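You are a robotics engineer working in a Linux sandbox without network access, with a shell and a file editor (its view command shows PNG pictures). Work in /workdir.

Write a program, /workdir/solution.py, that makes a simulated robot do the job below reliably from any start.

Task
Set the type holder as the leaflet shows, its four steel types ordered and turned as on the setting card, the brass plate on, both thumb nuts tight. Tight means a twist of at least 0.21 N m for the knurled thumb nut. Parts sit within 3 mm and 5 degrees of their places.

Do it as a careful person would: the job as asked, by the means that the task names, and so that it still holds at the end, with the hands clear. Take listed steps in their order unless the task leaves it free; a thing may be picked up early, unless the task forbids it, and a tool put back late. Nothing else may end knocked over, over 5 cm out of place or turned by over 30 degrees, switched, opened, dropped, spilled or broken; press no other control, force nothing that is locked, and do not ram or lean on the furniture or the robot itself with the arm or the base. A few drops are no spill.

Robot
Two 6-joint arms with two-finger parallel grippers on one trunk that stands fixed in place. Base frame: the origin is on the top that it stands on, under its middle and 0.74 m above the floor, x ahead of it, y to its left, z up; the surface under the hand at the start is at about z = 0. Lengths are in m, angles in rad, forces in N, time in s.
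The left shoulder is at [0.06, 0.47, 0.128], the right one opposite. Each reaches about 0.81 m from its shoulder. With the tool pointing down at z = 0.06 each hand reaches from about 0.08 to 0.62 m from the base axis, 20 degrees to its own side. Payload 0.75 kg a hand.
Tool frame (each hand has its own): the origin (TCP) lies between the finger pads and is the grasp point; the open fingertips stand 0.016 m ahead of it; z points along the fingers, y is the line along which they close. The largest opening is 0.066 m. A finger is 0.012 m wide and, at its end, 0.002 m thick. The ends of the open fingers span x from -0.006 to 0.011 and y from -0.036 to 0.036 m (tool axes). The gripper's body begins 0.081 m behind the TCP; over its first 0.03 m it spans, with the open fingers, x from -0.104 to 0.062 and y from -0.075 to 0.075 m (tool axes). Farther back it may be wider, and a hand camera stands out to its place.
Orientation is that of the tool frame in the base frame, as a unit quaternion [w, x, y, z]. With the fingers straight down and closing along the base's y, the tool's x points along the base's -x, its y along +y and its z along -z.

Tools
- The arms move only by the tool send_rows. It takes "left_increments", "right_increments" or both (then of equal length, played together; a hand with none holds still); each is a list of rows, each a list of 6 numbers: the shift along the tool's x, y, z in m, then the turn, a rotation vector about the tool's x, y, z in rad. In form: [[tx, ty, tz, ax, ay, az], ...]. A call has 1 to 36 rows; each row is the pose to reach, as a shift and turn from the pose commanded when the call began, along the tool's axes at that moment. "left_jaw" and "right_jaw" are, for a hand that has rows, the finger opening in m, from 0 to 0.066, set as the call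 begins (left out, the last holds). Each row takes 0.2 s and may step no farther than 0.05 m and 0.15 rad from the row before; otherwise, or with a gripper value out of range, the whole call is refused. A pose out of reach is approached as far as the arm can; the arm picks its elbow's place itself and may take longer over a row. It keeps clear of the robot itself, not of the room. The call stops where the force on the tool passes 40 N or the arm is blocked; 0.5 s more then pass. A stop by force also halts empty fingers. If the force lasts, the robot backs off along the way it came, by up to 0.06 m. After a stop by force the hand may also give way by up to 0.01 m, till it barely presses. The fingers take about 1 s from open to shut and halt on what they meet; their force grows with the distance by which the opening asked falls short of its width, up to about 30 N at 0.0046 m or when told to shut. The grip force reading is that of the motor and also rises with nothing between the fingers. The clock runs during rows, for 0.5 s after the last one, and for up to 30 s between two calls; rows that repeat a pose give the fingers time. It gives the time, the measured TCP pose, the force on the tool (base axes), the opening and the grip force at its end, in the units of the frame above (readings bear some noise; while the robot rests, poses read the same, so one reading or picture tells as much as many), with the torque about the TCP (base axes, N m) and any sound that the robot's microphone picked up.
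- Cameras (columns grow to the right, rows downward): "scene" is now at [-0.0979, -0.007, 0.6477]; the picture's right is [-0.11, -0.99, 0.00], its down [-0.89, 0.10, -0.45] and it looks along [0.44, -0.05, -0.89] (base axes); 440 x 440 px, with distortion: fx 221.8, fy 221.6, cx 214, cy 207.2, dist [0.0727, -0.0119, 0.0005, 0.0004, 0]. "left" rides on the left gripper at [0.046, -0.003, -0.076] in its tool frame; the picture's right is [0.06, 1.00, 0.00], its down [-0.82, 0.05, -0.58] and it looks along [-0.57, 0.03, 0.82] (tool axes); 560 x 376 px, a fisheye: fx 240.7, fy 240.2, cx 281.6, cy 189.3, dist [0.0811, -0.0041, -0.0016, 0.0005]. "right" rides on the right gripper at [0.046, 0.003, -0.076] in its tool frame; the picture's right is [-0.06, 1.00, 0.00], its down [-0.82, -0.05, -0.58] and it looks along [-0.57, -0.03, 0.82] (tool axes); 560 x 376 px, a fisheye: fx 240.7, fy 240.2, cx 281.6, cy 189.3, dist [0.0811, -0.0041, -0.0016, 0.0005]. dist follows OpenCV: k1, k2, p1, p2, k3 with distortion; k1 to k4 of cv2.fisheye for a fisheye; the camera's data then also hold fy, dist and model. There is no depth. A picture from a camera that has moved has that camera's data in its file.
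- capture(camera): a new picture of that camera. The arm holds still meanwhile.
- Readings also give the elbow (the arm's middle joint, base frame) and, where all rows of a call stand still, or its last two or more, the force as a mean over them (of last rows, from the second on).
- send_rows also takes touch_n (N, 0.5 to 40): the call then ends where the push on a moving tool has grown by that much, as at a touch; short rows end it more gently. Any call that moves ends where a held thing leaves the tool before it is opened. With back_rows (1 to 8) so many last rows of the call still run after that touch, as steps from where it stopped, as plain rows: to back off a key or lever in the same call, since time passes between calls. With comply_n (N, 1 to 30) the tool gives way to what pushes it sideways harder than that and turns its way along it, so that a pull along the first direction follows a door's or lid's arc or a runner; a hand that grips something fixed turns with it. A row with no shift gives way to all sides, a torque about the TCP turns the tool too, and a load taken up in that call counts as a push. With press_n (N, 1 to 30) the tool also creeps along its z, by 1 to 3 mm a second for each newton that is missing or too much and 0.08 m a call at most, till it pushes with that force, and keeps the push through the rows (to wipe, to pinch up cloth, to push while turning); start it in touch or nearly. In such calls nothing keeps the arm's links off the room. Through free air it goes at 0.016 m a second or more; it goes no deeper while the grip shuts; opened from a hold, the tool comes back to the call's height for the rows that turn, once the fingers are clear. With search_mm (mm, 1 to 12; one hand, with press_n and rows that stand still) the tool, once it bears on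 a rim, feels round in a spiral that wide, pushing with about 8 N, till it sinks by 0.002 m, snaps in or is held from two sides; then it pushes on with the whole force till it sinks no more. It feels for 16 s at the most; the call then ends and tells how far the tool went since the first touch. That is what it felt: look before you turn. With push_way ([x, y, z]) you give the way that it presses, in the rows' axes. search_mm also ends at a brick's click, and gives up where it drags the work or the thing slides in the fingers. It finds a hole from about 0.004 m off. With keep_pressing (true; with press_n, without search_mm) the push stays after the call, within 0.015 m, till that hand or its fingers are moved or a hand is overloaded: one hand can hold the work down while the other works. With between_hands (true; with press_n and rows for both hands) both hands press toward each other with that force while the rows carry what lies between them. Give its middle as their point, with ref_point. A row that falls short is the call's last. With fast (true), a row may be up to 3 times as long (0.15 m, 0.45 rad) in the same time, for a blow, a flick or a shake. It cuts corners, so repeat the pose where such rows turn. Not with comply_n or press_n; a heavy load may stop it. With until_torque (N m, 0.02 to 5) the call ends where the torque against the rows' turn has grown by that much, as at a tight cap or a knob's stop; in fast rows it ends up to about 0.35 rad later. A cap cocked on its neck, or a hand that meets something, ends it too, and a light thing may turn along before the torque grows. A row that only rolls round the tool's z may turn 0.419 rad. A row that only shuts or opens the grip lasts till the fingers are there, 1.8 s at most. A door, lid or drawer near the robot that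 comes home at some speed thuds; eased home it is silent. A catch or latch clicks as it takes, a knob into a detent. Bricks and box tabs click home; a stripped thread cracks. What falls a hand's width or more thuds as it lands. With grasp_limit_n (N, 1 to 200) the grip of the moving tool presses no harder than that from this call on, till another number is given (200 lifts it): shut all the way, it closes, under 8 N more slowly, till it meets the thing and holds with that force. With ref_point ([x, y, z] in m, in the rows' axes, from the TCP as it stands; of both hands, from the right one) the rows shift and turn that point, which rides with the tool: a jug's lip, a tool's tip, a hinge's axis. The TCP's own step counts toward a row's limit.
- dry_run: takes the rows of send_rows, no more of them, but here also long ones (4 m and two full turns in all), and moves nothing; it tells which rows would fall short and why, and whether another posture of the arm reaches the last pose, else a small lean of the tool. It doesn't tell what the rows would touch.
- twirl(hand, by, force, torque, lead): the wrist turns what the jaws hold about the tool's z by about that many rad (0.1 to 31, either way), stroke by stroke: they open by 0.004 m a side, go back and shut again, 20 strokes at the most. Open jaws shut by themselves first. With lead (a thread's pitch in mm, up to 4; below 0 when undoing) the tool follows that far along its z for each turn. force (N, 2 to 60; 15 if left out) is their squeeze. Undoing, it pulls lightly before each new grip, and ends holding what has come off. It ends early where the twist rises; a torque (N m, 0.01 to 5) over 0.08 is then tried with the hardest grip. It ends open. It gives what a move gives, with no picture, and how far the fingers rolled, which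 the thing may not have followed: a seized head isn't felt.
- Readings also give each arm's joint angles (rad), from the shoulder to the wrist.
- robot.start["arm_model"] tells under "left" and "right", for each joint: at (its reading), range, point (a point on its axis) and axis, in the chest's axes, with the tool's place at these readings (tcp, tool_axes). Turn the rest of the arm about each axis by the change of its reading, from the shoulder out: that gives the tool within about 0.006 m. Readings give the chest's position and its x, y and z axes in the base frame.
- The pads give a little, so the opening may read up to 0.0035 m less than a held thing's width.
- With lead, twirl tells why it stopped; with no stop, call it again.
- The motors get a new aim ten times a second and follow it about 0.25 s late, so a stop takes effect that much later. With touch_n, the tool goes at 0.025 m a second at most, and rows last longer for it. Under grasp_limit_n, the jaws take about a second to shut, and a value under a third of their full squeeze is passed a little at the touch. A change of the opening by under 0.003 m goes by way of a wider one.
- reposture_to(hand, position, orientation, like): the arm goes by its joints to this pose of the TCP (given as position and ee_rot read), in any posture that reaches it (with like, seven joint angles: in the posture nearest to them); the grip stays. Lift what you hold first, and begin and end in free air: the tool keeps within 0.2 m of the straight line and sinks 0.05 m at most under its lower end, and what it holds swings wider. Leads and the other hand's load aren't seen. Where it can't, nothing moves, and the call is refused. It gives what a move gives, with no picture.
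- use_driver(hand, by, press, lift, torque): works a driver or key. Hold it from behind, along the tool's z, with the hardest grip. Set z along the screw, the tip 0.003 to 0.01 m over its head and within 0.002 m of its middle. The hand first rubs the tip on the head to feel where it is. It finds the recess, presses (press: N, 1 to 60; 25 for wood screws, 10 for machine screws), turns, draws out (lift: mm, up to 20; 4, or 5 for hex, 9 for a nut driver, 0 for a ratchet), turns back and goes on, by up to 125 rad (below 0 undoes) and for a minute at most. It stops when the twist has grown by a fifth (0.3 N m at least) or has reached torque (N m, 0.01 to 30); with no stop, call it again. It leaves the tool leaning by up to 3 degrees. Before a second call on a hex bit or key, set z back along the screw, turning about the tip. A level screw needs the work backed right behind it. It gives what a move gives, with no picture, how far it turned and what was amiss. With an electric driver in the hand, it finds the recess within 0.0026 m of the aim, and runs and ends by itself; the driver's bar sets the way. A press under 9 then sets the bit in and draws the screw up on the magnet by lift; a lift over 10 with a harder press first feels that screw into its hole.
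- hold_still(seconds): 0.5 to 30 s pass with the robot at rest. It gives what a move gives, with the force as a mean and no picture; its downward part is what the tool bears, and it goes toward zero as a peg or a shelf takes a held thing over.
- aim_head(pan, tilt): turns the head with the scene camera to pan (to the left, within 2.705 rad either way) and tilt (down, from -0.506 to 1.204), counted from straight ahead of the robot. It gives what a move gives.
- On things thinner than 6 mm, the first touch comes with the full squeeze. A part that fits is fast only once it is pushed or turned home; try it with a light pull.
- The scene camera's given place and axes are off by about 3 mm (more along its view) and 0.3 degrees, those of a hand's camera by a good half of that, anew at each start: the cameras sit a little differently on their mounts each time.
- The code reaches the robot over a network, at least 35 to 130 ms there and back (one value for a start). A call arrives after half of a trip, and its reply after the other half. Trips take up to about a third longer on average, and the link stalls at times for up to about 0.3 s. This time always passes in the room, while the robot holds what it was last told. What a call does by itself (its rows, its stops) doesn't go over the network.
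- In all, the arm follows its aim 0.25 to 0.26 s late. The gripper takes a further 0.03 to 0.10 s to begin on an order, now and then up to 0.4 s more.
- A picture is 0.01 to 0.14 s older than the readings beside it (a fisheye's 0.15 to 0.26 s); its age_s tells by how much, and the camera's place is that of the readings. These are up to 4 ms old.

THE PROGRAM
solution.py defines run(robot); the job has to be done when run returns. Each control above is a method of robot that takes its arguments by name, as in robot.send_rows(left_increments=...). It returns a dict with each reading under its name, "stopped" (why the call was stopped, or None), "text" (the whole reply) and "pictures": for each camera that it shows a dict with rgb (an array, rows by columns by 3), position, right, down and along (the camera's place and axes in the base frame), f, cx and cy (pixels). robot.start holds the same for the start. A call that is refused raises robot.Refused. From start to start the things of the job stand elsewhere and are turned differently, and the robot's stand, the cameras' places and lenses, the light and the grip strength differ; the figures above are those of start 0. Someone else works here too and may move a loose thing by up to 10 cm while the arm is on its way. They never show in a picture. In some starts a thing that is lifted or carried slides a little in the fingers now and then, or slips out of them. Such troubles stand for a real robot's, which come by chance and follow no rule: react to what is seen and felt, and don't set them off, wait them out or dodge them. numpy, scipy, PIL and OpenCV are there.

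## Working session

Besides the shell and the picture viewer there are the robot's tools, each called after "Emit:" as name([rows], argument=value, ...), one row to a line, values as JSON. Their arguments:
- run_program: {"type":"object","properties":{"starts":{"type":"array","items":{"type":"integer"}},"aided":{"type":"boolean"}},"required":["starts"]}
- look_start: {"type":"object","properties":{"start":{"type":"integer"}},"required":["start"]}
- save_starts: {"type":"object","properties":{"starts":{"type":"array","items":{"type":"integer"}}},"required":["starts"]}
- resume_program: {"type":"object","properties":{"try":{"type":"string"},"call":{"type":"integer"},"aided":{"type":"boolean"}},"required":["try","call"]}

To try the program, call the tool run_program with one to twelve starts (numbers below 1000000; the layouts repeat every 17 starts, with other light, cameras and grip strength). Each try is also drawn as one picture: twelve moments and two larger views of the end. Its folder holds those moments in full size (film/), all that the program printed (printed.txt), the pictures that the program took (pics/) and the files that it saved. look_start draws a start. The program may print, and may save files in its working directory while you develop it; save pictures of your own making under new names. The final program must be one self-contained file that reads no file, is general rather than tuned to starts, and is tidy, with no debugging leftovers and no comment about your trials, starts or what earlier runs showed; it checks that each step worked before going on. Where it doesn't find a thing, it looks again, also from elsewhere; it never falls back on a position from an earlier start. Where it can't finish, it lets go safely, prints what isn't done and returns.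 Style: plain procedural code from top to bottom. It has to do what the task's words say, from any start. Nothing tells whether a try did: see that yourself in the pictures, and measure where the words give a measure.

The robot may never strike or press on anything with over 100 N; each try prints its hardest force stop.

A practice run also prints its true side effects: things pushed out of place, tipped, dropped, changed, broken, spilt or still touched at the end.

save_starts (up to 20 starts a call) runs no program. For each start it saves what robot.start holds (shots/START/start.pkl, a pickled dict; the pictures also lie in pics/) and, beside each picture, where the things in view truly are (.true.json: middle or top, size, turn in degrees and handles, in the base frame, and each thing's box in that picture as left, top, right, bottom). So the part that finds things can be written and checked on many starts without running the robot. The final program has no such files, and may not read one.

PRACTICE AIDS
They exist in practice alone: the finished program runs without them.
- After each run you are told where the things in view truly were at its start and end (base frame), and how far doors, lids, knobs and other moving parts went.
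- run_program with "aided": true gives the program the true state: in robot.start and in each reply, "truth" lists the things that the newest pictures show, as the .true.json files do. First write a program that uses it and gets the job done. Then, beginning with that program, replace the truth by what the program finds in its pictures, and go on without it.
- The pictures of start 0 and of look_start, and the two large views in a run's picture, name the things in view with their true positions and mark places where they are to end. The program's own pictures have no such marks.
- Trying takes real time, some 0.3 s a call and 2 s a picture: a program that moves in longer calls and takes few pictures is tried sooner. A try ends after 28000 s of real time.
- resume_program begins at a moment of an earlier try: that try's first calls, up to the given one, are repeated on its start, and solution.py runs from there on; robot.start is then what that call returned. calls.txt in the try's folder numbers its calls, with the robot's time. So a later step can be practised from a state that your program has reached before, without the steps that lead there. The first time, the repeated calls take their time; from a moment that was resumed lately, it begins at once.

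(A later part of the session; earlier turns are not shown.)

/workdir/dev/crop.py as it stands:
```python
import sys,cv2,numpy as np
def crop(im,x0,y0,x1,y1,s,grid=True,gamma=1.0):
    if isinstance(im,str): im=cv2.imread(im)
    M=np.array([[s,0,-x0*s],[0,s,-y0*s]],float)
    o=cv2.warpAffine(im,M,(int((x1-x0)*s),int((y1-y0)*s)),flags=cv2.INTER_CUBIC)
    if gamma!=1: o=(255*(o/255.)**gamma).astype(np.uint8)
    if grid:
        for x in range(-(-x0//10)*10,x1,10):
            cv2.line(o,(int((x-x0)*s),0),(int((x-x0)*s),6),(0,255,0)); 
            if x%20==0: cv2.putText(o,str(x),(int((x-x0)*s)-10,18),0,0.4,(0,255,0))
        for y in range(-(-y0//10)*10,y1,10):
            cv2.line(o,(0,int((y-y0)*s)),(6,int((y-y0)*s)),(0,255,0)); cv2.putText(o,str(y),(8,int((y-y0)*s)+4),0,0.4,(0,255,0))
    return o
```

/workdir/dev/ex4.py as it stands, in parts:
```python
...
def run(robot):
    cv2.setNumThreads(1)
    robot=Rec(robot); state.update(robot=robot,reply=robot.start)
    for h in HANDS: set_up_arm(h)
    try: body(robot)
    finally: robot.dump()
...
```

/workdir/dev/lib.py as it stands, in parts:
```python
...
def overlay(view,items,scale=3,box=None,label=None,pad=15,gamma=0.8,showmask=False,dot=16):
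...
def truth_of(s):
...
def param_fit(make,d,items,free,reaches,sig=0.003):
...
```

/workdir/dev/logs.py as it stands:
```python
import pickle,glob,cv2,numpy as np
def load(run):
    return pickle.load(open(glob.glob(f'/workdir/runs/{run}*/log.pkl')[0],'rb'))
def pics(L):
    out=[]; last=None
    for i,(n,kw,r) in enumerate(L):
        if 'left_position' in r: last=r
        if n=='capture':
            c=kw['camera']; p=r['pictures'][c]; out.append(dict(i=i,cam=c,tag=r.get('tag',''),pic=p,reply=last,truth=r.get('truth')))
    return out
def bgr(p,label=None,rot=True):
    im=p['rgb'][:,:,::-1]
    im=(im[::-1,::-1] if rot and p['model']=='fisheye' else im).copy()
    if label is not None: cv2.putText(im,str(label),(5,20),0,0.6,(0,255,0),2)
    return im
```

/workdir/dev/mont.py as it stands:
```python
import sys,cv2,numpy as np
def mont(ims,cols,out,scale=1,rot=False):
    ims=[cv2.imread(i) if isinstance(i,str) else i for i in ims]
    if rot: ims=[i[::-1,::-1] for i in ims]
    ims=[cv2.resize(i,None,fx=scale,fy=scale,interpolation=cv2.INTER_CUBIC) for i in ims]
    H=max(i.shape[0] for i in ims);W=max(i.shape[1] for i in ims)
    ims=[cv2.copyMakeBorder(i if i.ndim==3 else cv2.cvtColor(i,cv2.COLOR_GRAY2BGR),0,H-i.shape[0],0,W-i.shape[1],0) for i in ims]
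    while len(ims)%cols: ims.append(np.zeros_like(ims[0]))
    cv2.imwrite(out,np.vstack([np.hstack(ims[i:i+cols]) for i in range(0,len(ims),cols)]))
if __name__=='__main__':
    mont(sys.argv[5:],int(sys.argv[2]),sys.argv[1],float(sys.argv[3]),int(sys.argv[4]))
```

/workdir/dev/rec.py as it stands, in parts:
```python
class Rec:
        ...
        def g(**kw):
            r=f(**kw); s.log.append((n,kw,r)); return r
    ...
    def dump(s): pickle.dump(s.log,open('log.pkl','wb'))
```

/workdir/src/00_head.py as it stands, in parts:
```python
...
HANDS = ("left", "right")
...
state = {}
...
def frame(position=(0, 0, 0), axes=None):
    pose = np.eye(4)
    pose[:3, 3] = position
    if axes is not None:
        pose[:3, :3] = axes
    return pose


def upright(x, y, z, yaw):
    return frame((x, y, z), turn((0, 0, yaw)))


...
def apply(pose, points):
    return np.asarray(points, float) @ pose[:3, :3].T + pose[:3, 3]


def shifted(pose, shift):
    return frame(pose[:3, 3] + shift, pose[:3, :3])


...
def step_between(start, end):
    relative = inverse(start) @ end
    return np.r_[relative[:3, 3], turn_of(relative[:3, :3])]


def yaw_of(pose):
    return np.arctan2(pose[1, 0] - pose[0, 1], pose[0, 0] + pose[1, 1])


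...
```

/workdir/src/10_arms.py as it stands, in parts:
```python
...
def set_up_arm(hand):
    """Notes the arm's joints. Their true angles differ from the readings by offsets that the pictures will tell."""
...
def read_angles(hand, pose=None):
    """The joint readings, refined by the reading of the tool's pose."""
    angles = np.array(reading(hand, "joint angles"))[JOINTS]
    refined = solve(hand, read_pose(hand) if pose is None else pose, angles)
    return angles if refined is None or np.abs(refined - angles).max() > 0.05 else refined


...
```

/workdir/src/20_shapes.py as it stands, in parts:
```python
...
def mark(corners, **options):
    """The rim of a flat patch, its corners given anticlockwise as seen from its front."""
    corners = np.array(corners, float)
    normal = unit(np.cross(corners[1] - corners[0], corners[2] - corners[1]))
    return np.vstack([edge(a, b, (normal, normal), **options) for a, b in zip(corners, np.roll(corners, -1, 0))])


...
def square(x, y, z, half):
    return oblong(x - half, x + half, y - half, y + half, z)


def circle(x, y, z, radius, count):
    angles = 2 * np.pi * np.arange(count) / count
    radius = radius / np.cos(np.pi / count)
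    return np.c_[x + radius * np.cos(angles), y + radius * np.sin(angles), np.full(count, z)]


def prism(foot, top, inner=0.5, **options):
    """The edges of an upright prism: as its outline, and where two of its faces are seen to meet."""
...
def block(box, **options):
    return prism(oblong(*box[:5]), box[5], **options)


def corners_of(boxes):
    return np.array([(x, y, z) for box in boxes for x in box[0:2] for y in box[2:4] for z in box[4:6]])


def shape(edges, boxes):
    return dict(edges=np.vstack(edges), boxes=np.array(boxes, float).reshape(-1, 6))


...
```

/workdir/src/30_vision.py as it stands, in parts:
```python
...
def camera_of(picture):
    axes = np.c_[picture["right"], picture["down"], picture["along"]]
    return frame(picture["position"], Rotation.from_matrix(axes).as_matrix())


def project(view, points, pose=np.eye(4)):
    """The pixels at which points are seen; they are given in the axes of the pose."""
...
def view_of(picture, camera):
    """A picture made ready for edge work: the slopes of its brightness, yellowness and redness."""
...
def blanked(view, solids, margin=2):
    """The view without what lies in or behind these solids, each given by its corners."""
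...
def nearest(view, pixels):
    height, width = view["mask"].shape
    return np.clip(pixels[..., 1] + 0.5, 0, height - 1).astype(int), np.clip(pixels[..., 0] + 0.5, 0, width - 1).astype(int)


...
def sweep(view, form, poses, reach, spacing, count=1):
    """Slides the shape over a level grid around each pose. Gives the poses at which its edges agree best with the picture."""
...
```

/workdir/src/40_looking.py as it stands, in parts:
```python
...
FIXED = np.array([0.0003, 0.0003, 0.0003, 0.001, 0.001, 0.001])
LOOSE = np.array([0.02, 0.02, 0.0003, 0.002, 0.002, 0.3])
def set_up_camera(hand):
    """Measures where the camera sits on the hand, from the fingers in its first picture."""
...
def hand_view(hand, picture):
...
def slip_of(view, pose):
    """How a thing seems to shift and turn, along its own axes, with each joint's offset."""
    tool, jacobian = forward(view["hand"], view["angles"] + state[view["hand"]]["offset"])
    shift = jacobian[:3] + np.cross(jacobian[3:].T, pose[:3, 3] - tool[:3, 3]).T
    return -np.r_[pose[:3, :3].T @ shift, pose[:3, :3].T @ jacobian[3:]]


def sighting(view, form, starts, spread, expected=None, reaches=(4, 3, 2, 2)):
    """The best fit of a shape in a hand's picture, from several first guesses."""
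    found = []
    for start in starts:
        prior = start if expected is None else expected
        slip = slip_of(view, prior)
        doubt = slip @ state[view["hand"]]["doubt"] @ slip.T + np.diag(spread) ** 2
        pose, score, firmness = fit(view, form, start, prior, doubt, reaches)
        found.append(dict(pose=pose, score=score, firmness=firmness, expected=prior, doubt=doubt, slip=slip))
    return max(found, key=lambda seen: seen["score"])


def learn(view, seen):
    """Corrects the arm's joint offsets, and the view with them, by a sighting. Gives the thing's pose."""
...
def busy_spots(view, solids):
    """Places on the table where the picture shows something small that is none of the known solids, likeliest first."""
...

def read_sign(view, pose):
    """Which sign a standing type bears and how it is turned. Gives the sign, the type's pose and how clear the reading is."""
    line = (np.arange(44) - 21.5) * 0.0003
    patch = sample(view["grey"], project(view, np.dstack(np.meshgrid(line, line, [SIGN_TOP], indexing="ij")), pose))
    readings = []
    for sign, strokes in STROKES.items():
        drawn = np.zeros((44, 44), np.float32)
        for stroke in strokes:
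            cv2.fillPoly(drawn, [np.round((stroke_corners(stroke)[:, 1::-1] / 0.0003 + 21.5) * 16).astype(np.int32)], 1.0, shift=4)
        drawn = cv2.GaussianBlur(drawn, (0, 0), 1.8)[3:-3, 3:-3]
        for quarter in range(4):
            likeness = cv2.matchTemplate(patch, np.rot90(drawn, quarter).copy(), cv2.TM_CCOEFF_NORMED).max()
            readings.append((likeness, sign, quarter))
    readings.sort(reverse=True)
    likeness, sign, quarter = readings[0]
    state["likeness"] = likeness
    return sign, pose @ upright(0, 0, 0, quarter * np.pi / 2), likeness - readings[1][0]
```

View /workdir/v/a.png

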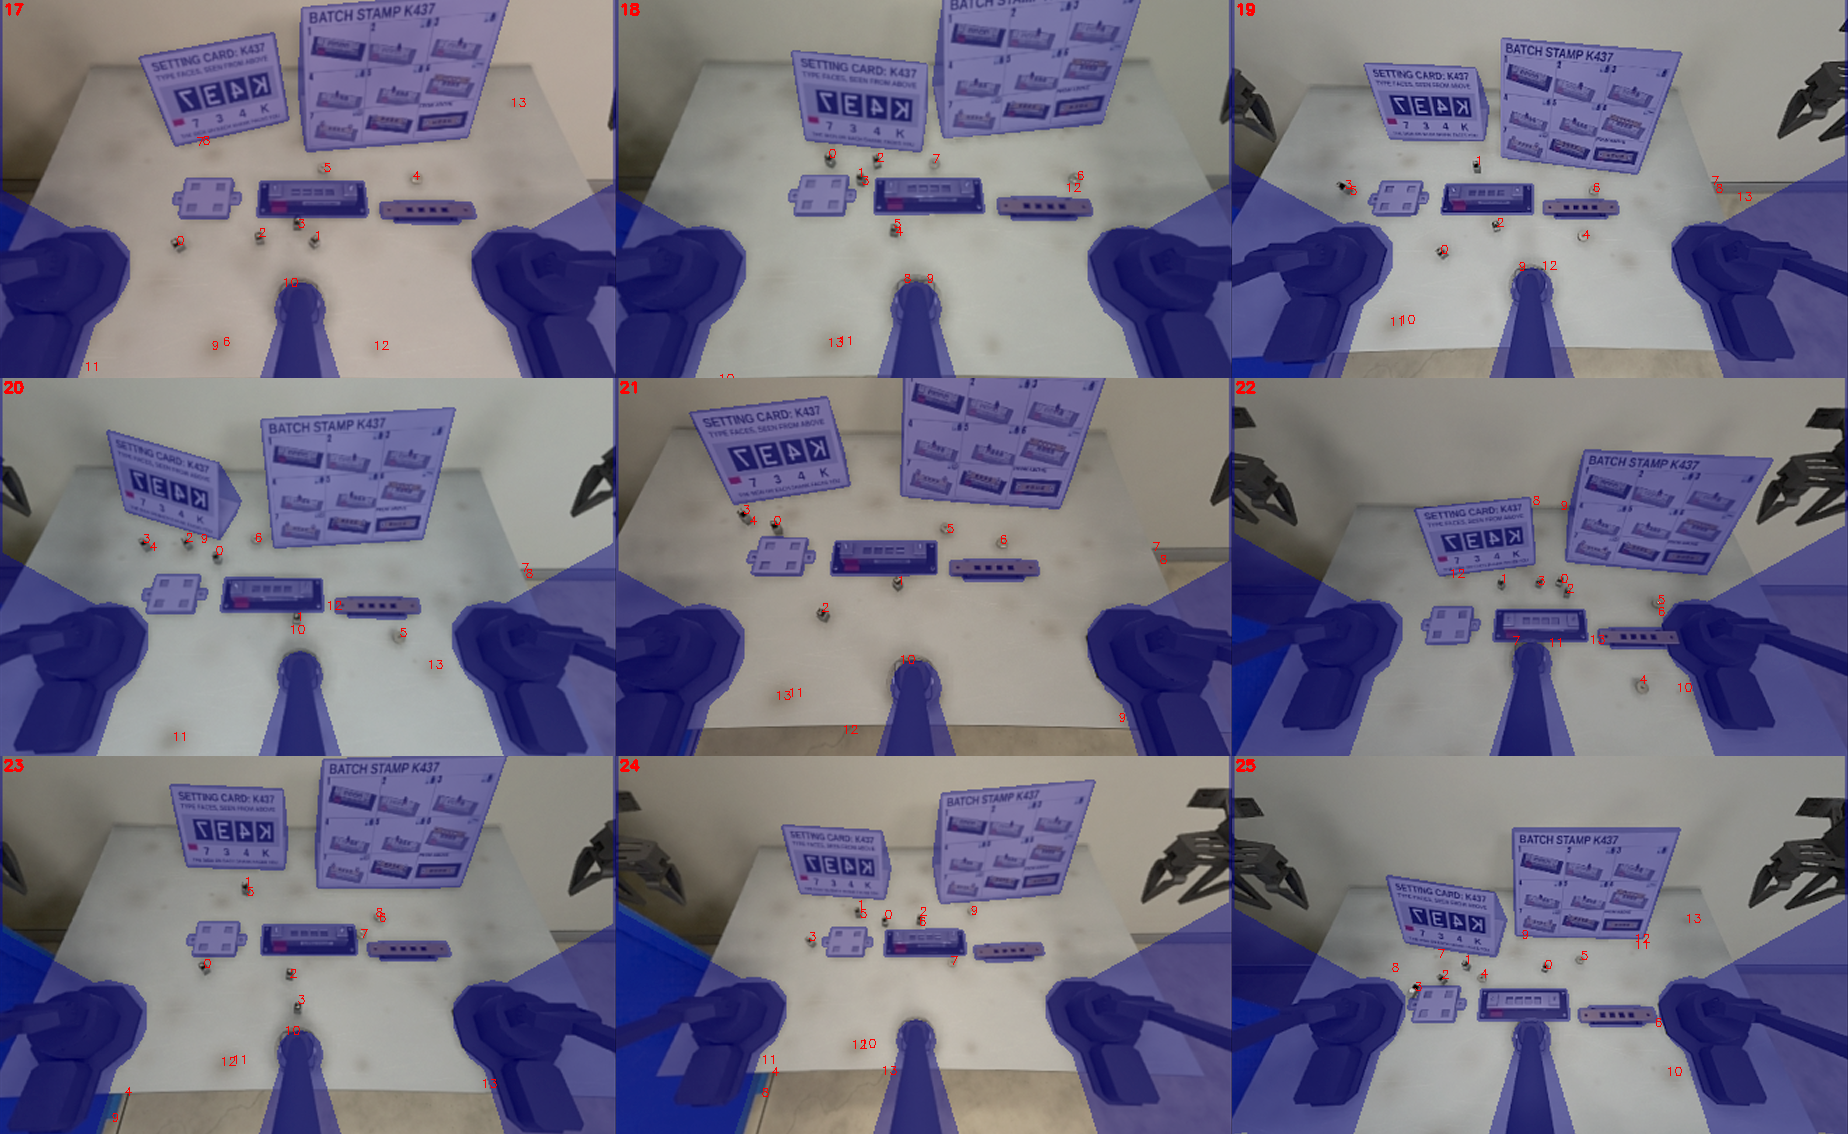

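```bash
cd /workdir && python3 - <<'E'
s=open('src/40_looking.py').read()
s=s.replace('''        prior = start if expected is None else expected
        slip = slip_of(view, prior)
        doubt = slip @ state[view["hand"]]["doubt"] @ slip.T + np.diag(spread) ** 2
''','''        prior = start if expected is None else expected
        slip, doubt = None, np.diag(spread + 3 * FIXED) ** 2
        if "hand" in view:
            slip = slip_of(view, prior)
            doubt = slip @ state[view["hand"]]["doubt"] @ slip.T + np.diag(spread) ** 2
''').replace('"""The best fit of a shape in a hand\'s picture, from several first guesses."""','"""The best fit of a shape in a picture, from several first guesses."""')
s=s.replace('''def read_sign''','''def small_thing_at(view, spot, reach):
    """The sighting of a type, a fallen type or a nut near a spot, whichever fits best."""
    found = []
    for kind, yaws in (("type", np.arange(5) * np.pi / 10), ("fallen", np.arange(16) * np.pi / 8), ("nut", [0])):
        starts = sweep(view, SHAPES[kind], [upright(spot[0], spot[1], 0, yaw) for yaw in yaws], reach, 0.002, 2)
        found.append(dict(sighting(view, SHAPES[kind], starts, LOOSE), kind=kind))
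    state["all"] = found
    return max(found, key=lambda seen: seen["score"])


def read_sign''')
open('src/40_looking.py','w').write(s)
E
cat > dev/replay.py <<'E'
exec(open('/workdir/dev/lib.py').read())
def begin(run):
    s=int(run.split('start')[1]); L=load(run); P=pics(L); v=view_of(P[0]['pic'],camera_of(P[0]['pic'])); t=truth_of(s); solids=[]; t0=dict(t)
    t['tray']=shifted(t['holder'],(.005,.255,0)); t['card']=t['card']@frame((-.0637,0,0)); t['leaflet']=t['leaflet']@frame((-.0873,0,0))
    for n in ('leaflet','card','holder','tray','plate'):
        p=fit(v,SHAPES[n],sweep(v,SHAPES[n],[t[n]],.02,.004)[0],t[n],np.diag(LOOSE+FIXED*3)**2)[0]; p=upright(*p[:2,3],t[n][2,3],yaw_of(p)); t[n]=p
        if n in SHEETS:
            w,d,h=SHEETS[n]; solids.append(apply(p,[(0,w,0),(0,-w,0),(d,w,h),(d,-w,h),(d+.05,w,0),(d+.05,-w,0)]))
        else: solids+=[apply(p,corners_of([b])) for b in SHAPES[n]['boxes']]
    solids.append(apply(t['plate'],corners_of([(-.023,.023,-.068,.068,-.014,0)])))
    for y in(-.47,.47): solids+=[circle(.06,y,.01,.112,12),corners_of([(-.2,.06,y-.07,y+.07,0,.08)]),corners_of([(-.15,.12,y-.06,y+.06,0,.45)])]
    solids+=[np.r_[circle(0,0,0,.046,12),circle(0,0,.06,.035,12)],np.r_[circle(0,0,.06,.025,8),circle(-.14,0,.5,.025,8)]]
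    state.update(robot=type('o',(),dict(start=L[0][2])),reply=L[0][2])
    for h in HANDS: set_up_arm(h); set_up_camera(h)
    sh=t['holder'][:3,3]-t0['holder'][:3,3]
    for n in ('types','nuts'): t[n]=[shifted(p,sh) for p in t[n]]
    return L,P,v,t,solids
def calib(v,H):
    d0=state[v['hand']]['doubt']
    learn(v,sighting(v,SHAPES['holder'],sweep(v,SHAPES['holder'],[H@upright(0,0,z,a) for a in (-.1,-.05,0,.05,.1) for z in (-.008,0,.008)],.036,.003,4),FIXED,H,(12,8,6,4,3,2,2))); state[v['hand']]['doubt']=d0
    s=sighting(v,SHAPES['holder'],[H],FIXED,H); learn(v,s); return s
E
cat > /tmp/b.py <<'E'
exec(open('/workdir/dev/replay.py').read())
items={'nut':[],'type':[],'tray':[],'holder':[],'plate':[]}; ims=[]
for s in range(17,26):
    L,P,v,t,solids=begin('007_start%d'%s); G=t['types']+t['nuts']; g=np.array([p[:2,3] for p in G]); o=[]; t0=time.process_time()
    vb=blanked(v,solids,0)
    for p in busy_spots(v,solids)[:11]:
        e=small_thing_at(vb,p,.024); d=np.linalg.norm(g-e['pose'][:2,3],axis=1)
        o.append('%s%s%.0f%s'%('TTTTNN'[d.argmin()] if d.min()<.025 else '.',e['kind'][0],100*e['score'],'(%.0f)'%(1000*d.min()) if d.min()<.025 else ''))
    print(s,' '.join(o),'%.1fs'%(time.process_time()-t0)); o=[]; done=set()
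    for p in P:
        if p['cam']=='scene' or p['tag']=='survey': continue
        state['reply']=p['reply']; v=hand_view(p['cam'],p['pic'])
        if p['tag']=='holder': e=calib(v,t['holder']); items['holder'].append([v,t['holder'],t['holder'],e['doubt']]); continue
        if p['tag']=='plate': continue
        k=np.linalg.norm(g-np.array(p['reply'][p['cam']+'_position'][:2]),axis=1).argmin()
        e=small_thing_at(v,g[k],.016); T=learn(v,e); x=''; d=step_between(G[k],T)
        if e['kind']=='type':
            sg,T,m=read_sign(v,T); d=step_between(G[k],T); x='%s %.2f %.2f y%.0f'%(sg,state['likeness'],m,np.degrees(d[5])); 
        d=T[:3,3]-G[k][:3,3]
        o.append('%s[%s] %s %.0f,%.0f'%('K437NN'[k],' '.join('%.0f'%(100*a['score']) for a in state['all']),x,d[0]*1e3,d[1]*1e3))
        v['maps']={}
        if e['kind']=='nut': items['nut'].append([v,T,T,e['doubt']])
        if e['kind']=='type': items['type'].append([v,T,T,e['doubt'],sg])
    print('    ',' | '.join(o))
for k in items:
    for it in items[k]:
        it[0]={a:b for a,b in it[0].items() if a not in('maps',)}
pickle.dump({k:[[{a:b for a,b in it[0].items() if a not in('slope','level','grey')}]+it[1:] for it in v] for k,v in items.items()},open('v/items.pkl','wb'))
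E
python3 /tmp/b.py
```

```text
17 Tt77(4) Tt69(2) Tt80(3) Tf80(14) Nn62(2) Nn60(3) .n30 .n19 .t21 .n19 .n61 3.6s
     K[66 33 31] K 0.96 0.43 y2 0,-0 | K[64 30 34] K 0.95 0.45 y1 0,0 | N[26 27 56]  3,-0 | N[30 30 61]  3,-0 | N[31 26 48]  2,2 | N[31 23 58]  3,3 | 4[66 31 39] 4 0.92 0.30 y-1 2,-1 | 4[68 32 30] 4 0.90 0.30 y-1 2,0 | 3[75 35 34] 3 0.95 0.45 y-0 2,0 | 3[70 32 33] 3 0.92 0.45 y-0 3,2 | 7[68 43 38] 7 0.98 0.48 y2 3,1 | 7[69 49 29] 7 0.96 0.49 y2 3,1
18 Tt73(6) Tt72(4) Tt83(6) Tt72(4) Tt78(2) Tt78(2) Nn69(7) Nn68(4) .n57 .f56 .f58 3.6s
     N[28 22 41]  5,-6 | N[32 23 36]  7,-1 | N[29 25 29] 7 0.34 0.21 y-22 -6,-6 | N[27 27 56]  6,-2 | K[70 35 39] K 0.90 0.43 y2 0,-2 | K[64 38 40] K 0.86 0.38 y1 1,-2 | 4[73 39 37] 4 0.90 0.33 y1 -2,3 | 4[75 43 36] 4 0.86 0.31 y1 -3,3 | 3[71 35 42] 3 0.93 0.43 y1 -0,2 | 3[68 34 41] 3 0.91 0.45 y2 -1,2 | 7[72 37 32] 7 0.93 0.53 y1 0,4 | 7[70 38 31] 7 0.89 0.55 y1 1,5
19 Tt84(1) Tt84(6) Tt79(1) Tt88(9) Nn61(5) Tt88(9) Nn69(4) .f46 .f46 .t59 .n25 3.6s
     N[31 25 60]  3,6 | N[33 33 61]  4,10 | N[41 35 66]  8,5 | N[29 29 53]  8,5 | K[81 45 37] K 0.92 0.47 y1 4,-1 | K[77 40 28] K 0.88 0.46 y1 5,-1 | 4[69 34 42] 4 0.91 0.33 y1 3,4 | 4[79 31 32] 4 0.89 0.34 y0 3,4 | 3[70 37 45] 3 0.94 0.45 y-1 2,-4 | 3[74 34 35] 3 0.90 0.47 y0 2,-5 | 7[68 34 37] 7 0.93 0.55 y2 -7,-1 | 7[72 28 37] 7 0.96 0.53 y1 -5,1
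20 Tt76(4) Tf68(14) Tt82(5) Tt85(6) Tt85(6) Nn59(0) Nn48(7) .f36 .f36 Tt50(20) Tt53(8) 3.8s
     N[37 33 53]  0,2 | N[42 25 50]  1,4 | K[51 35 38] K 0.91 0.40 y-5 5,0 | K[50 30 33] K 0.97 0.46 y-2 5,1 | 4[55 35 34] 4 0.93 0.32 y2 4,-4 | 4[56 39 33] 4 0.91 0.32 y2 4,-3 | 3[55 32 40] 3 0.90 0.37 y2 5,-3 | 3[57 38 43] 3 0.90 0.46 y-0 5,-3 | 7[53 33 34] 7 0.94 0.43 y-0 4,-3 | 7[51 31 39] 7 0.95 0.43 y0 4,-2 | N[28 31 52]  4,-3 | N[19 27 52]  4,-2
21 Tt75(6) Tt75(3) Tt76(2) Tt82(5) Tt82(5) Nn70(1) Nn60(2) .f40 .f40 .f42 .n56 3.7s
     N[34 31 60]  4,-1 | N[25 29 52]  5,1 | N[34 33 67]  8,1 | N[27 28 54]  9,3 | K[62 37 39] K 0.93 0.42 y-2 -0,0 | K[54 32 38] K 0.86 0.42 y-5 1,1 | 4[59 32 34] 4 0.91 0.34 y2 -2,1 | 4[59 31 26] 4 0.89 0.34 y4 -2,1 | 3[75 40 40] 3 0.95 0.46 y-1 5,1 | 3[77 37 36] 3 0.95 0.45 y-1 4,2 | 7[66 31 41] 7 0.94 0.41 y2 0,2 | 7[70 31 27] 7 0.93 0.40 y1 1,1
22 Tt78(2) Tt81(3) Tt82(3) Tt76(3) Nn67(1) Nn54(7) .f63 .f61 .f54 .f41 .f27 3.3s
     K[67 39 36] K 0.94 0.45 y0 3,-2 | K[65 44 36] K 0.91 0.46 y1 3,-2 | 4[67 39 39] 4 0.92 0.34 y1 1,-1 | 4[74 32 30] 4 0.88 0.32 y1 1,-0 | 3[58 31 41] 3 0.94 0.41 y2 1,-2 | 3[65 41 39] 3 0.90 0.45 y1 2,-2 | N[37 36 66]  -12,10 | N[26 29 56]  -14,12 | N[36 24 62]  6,1 | N[32 29 62]  6,1 | 7[65 35 37] 7 0.96 0.53 y-1 0,1 | 7[63 27 35] 7 0.93 0.56 y1 0,1
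23 Tt85(3) Tt79(5) Tt82(3) Tt78(2) .t44 Tt79(5) Nn64(2) .f41 Nn64(2) .n43 .f60 3.0s
     7[64 35 31] 7 0.95 0.52 y2 -1,-2 | 7[71 33 34] 7 0.93 0.56 y0 -1,-2 | N[18 29 48]  8,0 | N[25 20 40]  8,0 | N[29 27 51]  6,1 | N[29 31 53]  7,2 | K[72 40 36] K 0.95 0.46 y0 -2,-1 | K[80 58 34] K 0.90 0.44 y0 -2,0 | 4[71 38 37] 4 0.88 0.28 y-0 5,1 | 4[72 30 30] 4 0.85 0.31 y1 5,-0 | 3[70 40 43] 3 0.95 0.45 y-1 2,4 | 3[69 47 38] 3 0.93 0.44 y-0 2,3
24 Tt88(4) Tt85(3) Tt85(2) Tt82(2) .t52 Tt85(3) Tt85(2) Nn59(2) .n51 Nn52(8) .n29 3.3s
     4[71 43 31] 4 0.93 0.34 y2 4,-5 | 4[72 33 36] 4 0.90 0.31 y0 3,-5 | N[32 31 74]  3,8 | N[24 31 64]  4,10 | N[43 34 52]  6,-2 | N[29 29 42]  9,-0 | K[61 31 45] K 0.95 0.45 y1 2,2 | K[53 34 37] K 0.93 0.42 y2 2,1 | 3[71 36 50] 3 0.96 0.43 y1 4,-1 | 3[82 44 38] 3 0.89 0.41 y1 3,-1 | 7[71 29 36] 7 0.96 0.52 y-2 3,1 | 7[67 32 31] 7 0.94 0.52 y1 1,1
25 Tt83(2) Tt80(3) Tt78(3) Tt63(21) Nn75(2) Nn70(4) .n39 .f22 .n10 .t39 .t14 3.4s
     3[66 37 33] 3 0.96 0.40 y1 3,-2 | 3[70 39 26] 3 0.93 0.42 y0 3,-2 | N[37 30 45]  2,-2 | N[27 29 44]  2,-2 | K[49 49 37] 7 0.23 0.05 y73 -1,-1 | K[72 42 38] K 0.84 0.40 y-0 -0,0 | 4[67 32 39] 4 0.88 0.29 y2 1,1 | 4[72 36 40] 4 0.89 0.33 y1 1,1 | 7[39 56 41]  -10,-14 | 7[35 53 32]  -10,-15 | N[34 35 71]  2,-6 | N[31 29 63]  2,-7
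```

```bash
cd /workdir && cat > /tmp/c.py <<'E'
exec(open('/workdir/dev/lib.py').read())
I=pickle.load(open('v/items.pkl','rb'))
def re(it): return [dict(view_of(it[0],it[0]['camera']),mask=it[0]['mask'])]+it[1:4]
def nut(d):
    g=type('o',(),d)
    return shape([prism(circle(0, 0, g.z0, g.r, 32), g.h, inner=0.7), mark(circle(0, 0, g.h, g.hr, 12))],SHAPES['nut']['boxes']*.8)
items=[re(it) for it in I['nut']]
d=param_fit(nut,dict(r=.014,z0=0,h=.015,hr=.003),items,['r','hr'],(3,3,2,2,2))
d=param_fit(nut,d,items,['r','h','hr'],(2,2,2))
m=nut(d)
mont([overlay(it[0],[(m,it[1])],4,28,k,dot=dot) for k,it in enumerate(items[1::2]) for dot in (0,)],8,'v/a.png')
mont([overlay(it[0],[(m,it[1])],4,28,k,dot=dot) for k,it in enumerate(items[1::2]) for dot in (14,)],8,'v/b.png')
mont(['v/a.png','v/b.png'],1,'v/a.png')
E
python3 /tmp/c.py
```

```text
score 0.615 {'r': 13.74, 'hr': 3.83}
score 0.62 {'r': 13.72, 'h': 15.45, 'hr': 3.84}
```

View /workdir/v/a.png

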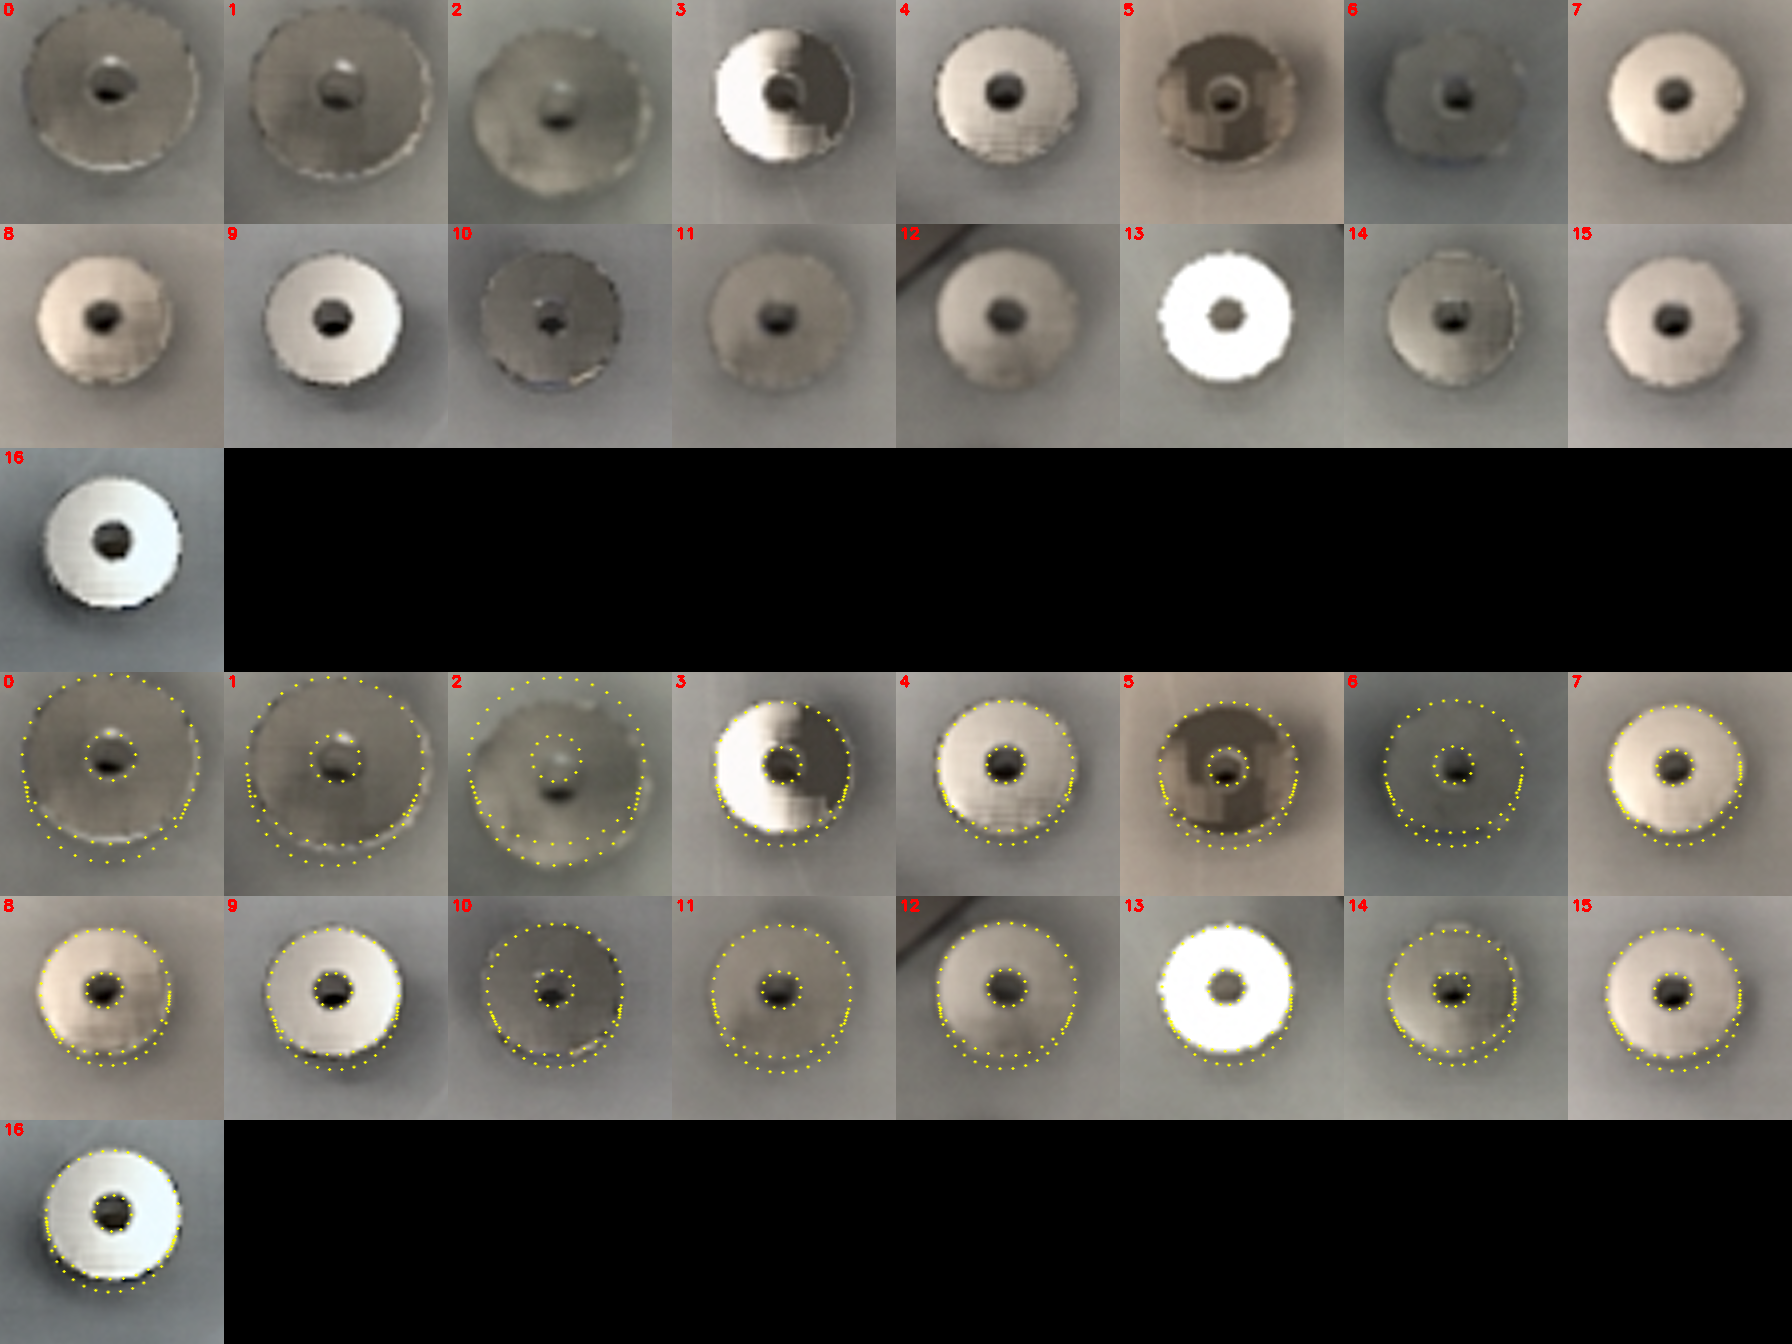

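```bash
cd /workdir && cat > /tmp/c.py <<'E'
exec(open('/workdir/dev/replay.py').read())
items=[]; tr=[]
for s in range(17,26):
    L,P,v,t,solids=begin('007_start%d'%s)
    for p in P:
        if p['tag']=='holder': state['reply']=p['reply']; calib(hand_view(p['cam'],p['pic']),t['holder'])
    for p in P[1:]:
        state['reply']=p['reply']; state[p['cam']]['doubt']=np.eye(6)*.01**2; state[p['cam']]['last']=read_angles(p['cam']); v=None
        cam=camera_of(p['pic'])[:3,3]
        for N in t['nuts']:
            d=cam-N[:3,3]
            if np.linalg.norm(d)<.26 and d[2]/np.linalg.norm(d)<.85:
                v=v or hand_view(p['cam'],p['pic'])
                if not v['mask'][nearest(v,project(v,circle(0,0,.01,.025,8),N))].all(): continue
                e=sighting(v,SHAPES['nut'],sweep(v,SHAPES['nut'],[N],.016,.002),LOOSE); items.append((np.linalg.norm(d),[{k:v[k] for k in v if k not in('slope','level','grey','maps')},e['pose'],e['pose'],e['doubt']]))
        if np.linalg.norm(cam-t['tray'][:3,3])<.3:
            v=v or hand_view(p['cam'],p['pic'])
            if v['mask'][nearest(v,project(v,square(0,0,.01,.05),t['tray']))].all():
                e=sighting(v,SHAPES['tray'],sweep(v,SHAPES['tray'],[t['tray']],.016,.002),LOOSE); tr.append([{k:v[k] for k in v if k not in('slope','level','grey','maps')},e['pose'],e['pose'],e['doubt']])
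items.sort(key=lambda x:x[0]); print(len(items),len(tr)); items=[i[1] for i in items]
pickle.dump((items,tr),open('v/obl.pkl','wb'))
mont([overlay(it[0],[(SHAPES['nut'],it[1])],5,22,k,dot=0) for k,it in enumerate(items[:16])],8,'v/a.png')
E
python3 /tmp/c.py
```

```text
5 6
```

View /workdir/v/a.png

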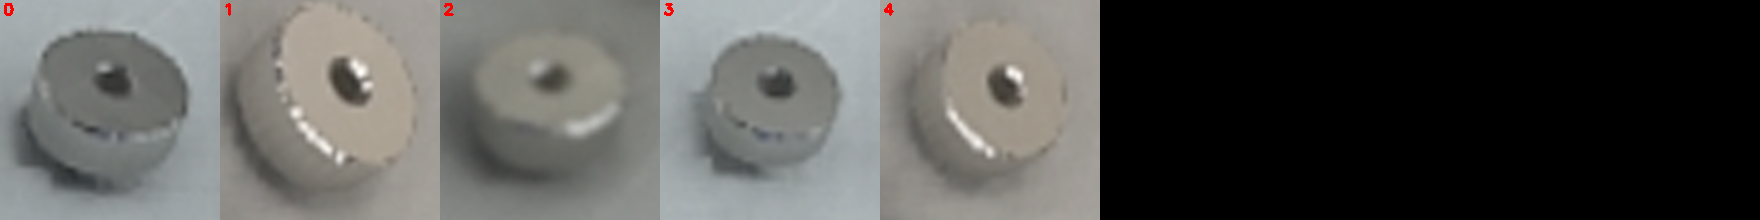

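```bash
cd /workdir && cat > /tmp/c.py <<'E'
exec(open('/workdir/dev/lib.py').read())
I=pickle.load(open('v/items.pkl','rb')); ob,tr=pickle.load(open('v/obl.pkl','rb'))
def re(it): return [dict(view_of(it[0],it[0]['camera']),mask=it[0]['mask'])]+it[1:4]
def nut(d):
    g=type('o',(),d)
    return shape([prism(circle(0, 0, g.z0, g.r, 24), g.h, inner=0,weight=.15), mark(circle(0, 0, g.h, g.r, 36)), mark(circle(0, 0, g.h, g.hr, 12),side=-1,weight=1.3)],SHAPES['nut']['boxes']*.9)
d=dict(r=.0138,z0=0,h=.015,hr=.0036); m=nut(d)
items=[re(it) for it in I['nut']+ob]
for it in items: it[1]=fit(it[0],m,sweep(it[0],m,[it[1]],.012,.0015)[0],it[2],it[3])[0]
d=param_fit(nut,d,items,['r','hr'],(3,3,2,2,2)); m=nut(d)
print([round(100*fit(it[0],m,it[1],it[2],it[3])[1]) for it in items])
def tray(d):
    g=type('o',(),d); b=(-g.x,g.x,-g.y,g.y,0,g.z)
    return shape([block(b,side=1,inner=.3,spacing=.00613)]+[mark(square(s*g.px,t*g.py,g.z,g.pw),side=-1,spacing=.00613) for s in(-1,1) for t in (-1,1)],[b])
tr=[re(it) for it in tr]
dt=param_fit(tray,dict(x=.048,y=.053,z=.012,px=.0275,py=.03,pw=.011),tr,['x','y','z','px','py','pw'],(4,4,3,3,2,2,2))
mont([overlay(it[0],[(tray(dt),it[1])],2,75,dot=12) for it in tr]+[overlay(it[0],[(m,it[1])],5,30,dot=12) for it in items[5:12:2]+items[-4:-2]],6,'v/a.png')
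del items
def typ(d):
    g=type('o',(),d); sh=(-g.sw,g.sw,-g.sw,g.sw,0,g.sz); hd=(-g.hw,g.hw,-g.hw,g.hw,g.sz,g.hz)
    return shape([block(sh,spacing=.00213),block(hd,side=-1,spacing=.00213)],[sh,hd])
items=[re(it) for it in I['type'] if True][::2]
param_fit(typ,dict(sw=.009,sz=.0258,hw=.0063,hz=.0402),items,['sw','sz','hw','hz'],(2,2,2,2))
E
python3 /tmp/c.py
```

```text
score 0.67 {'r': 13.74, 'hr': 3.74}
[45, 55, 62, 53, 62, 53, 58, 85, 78, 84, 61, 55, 57, 46, 49, 90, 65, 79, 60, 92, 80, 55, 58, 51, 45, 77, 74, 95, 92, 70, 56, 77, 59, 93, 82, 71, 64, 63, 74, 48]
score 0.919 {'x': 49.91, 'y': 55.13, 'z': 0.78, 'px': 29.08, 'py': 31.12, 'pw': 11.38}
score 0.682 {'sw': 8.94, 'sz': 25.97, 'hw': 6.36, 'hz': 40.0}
```

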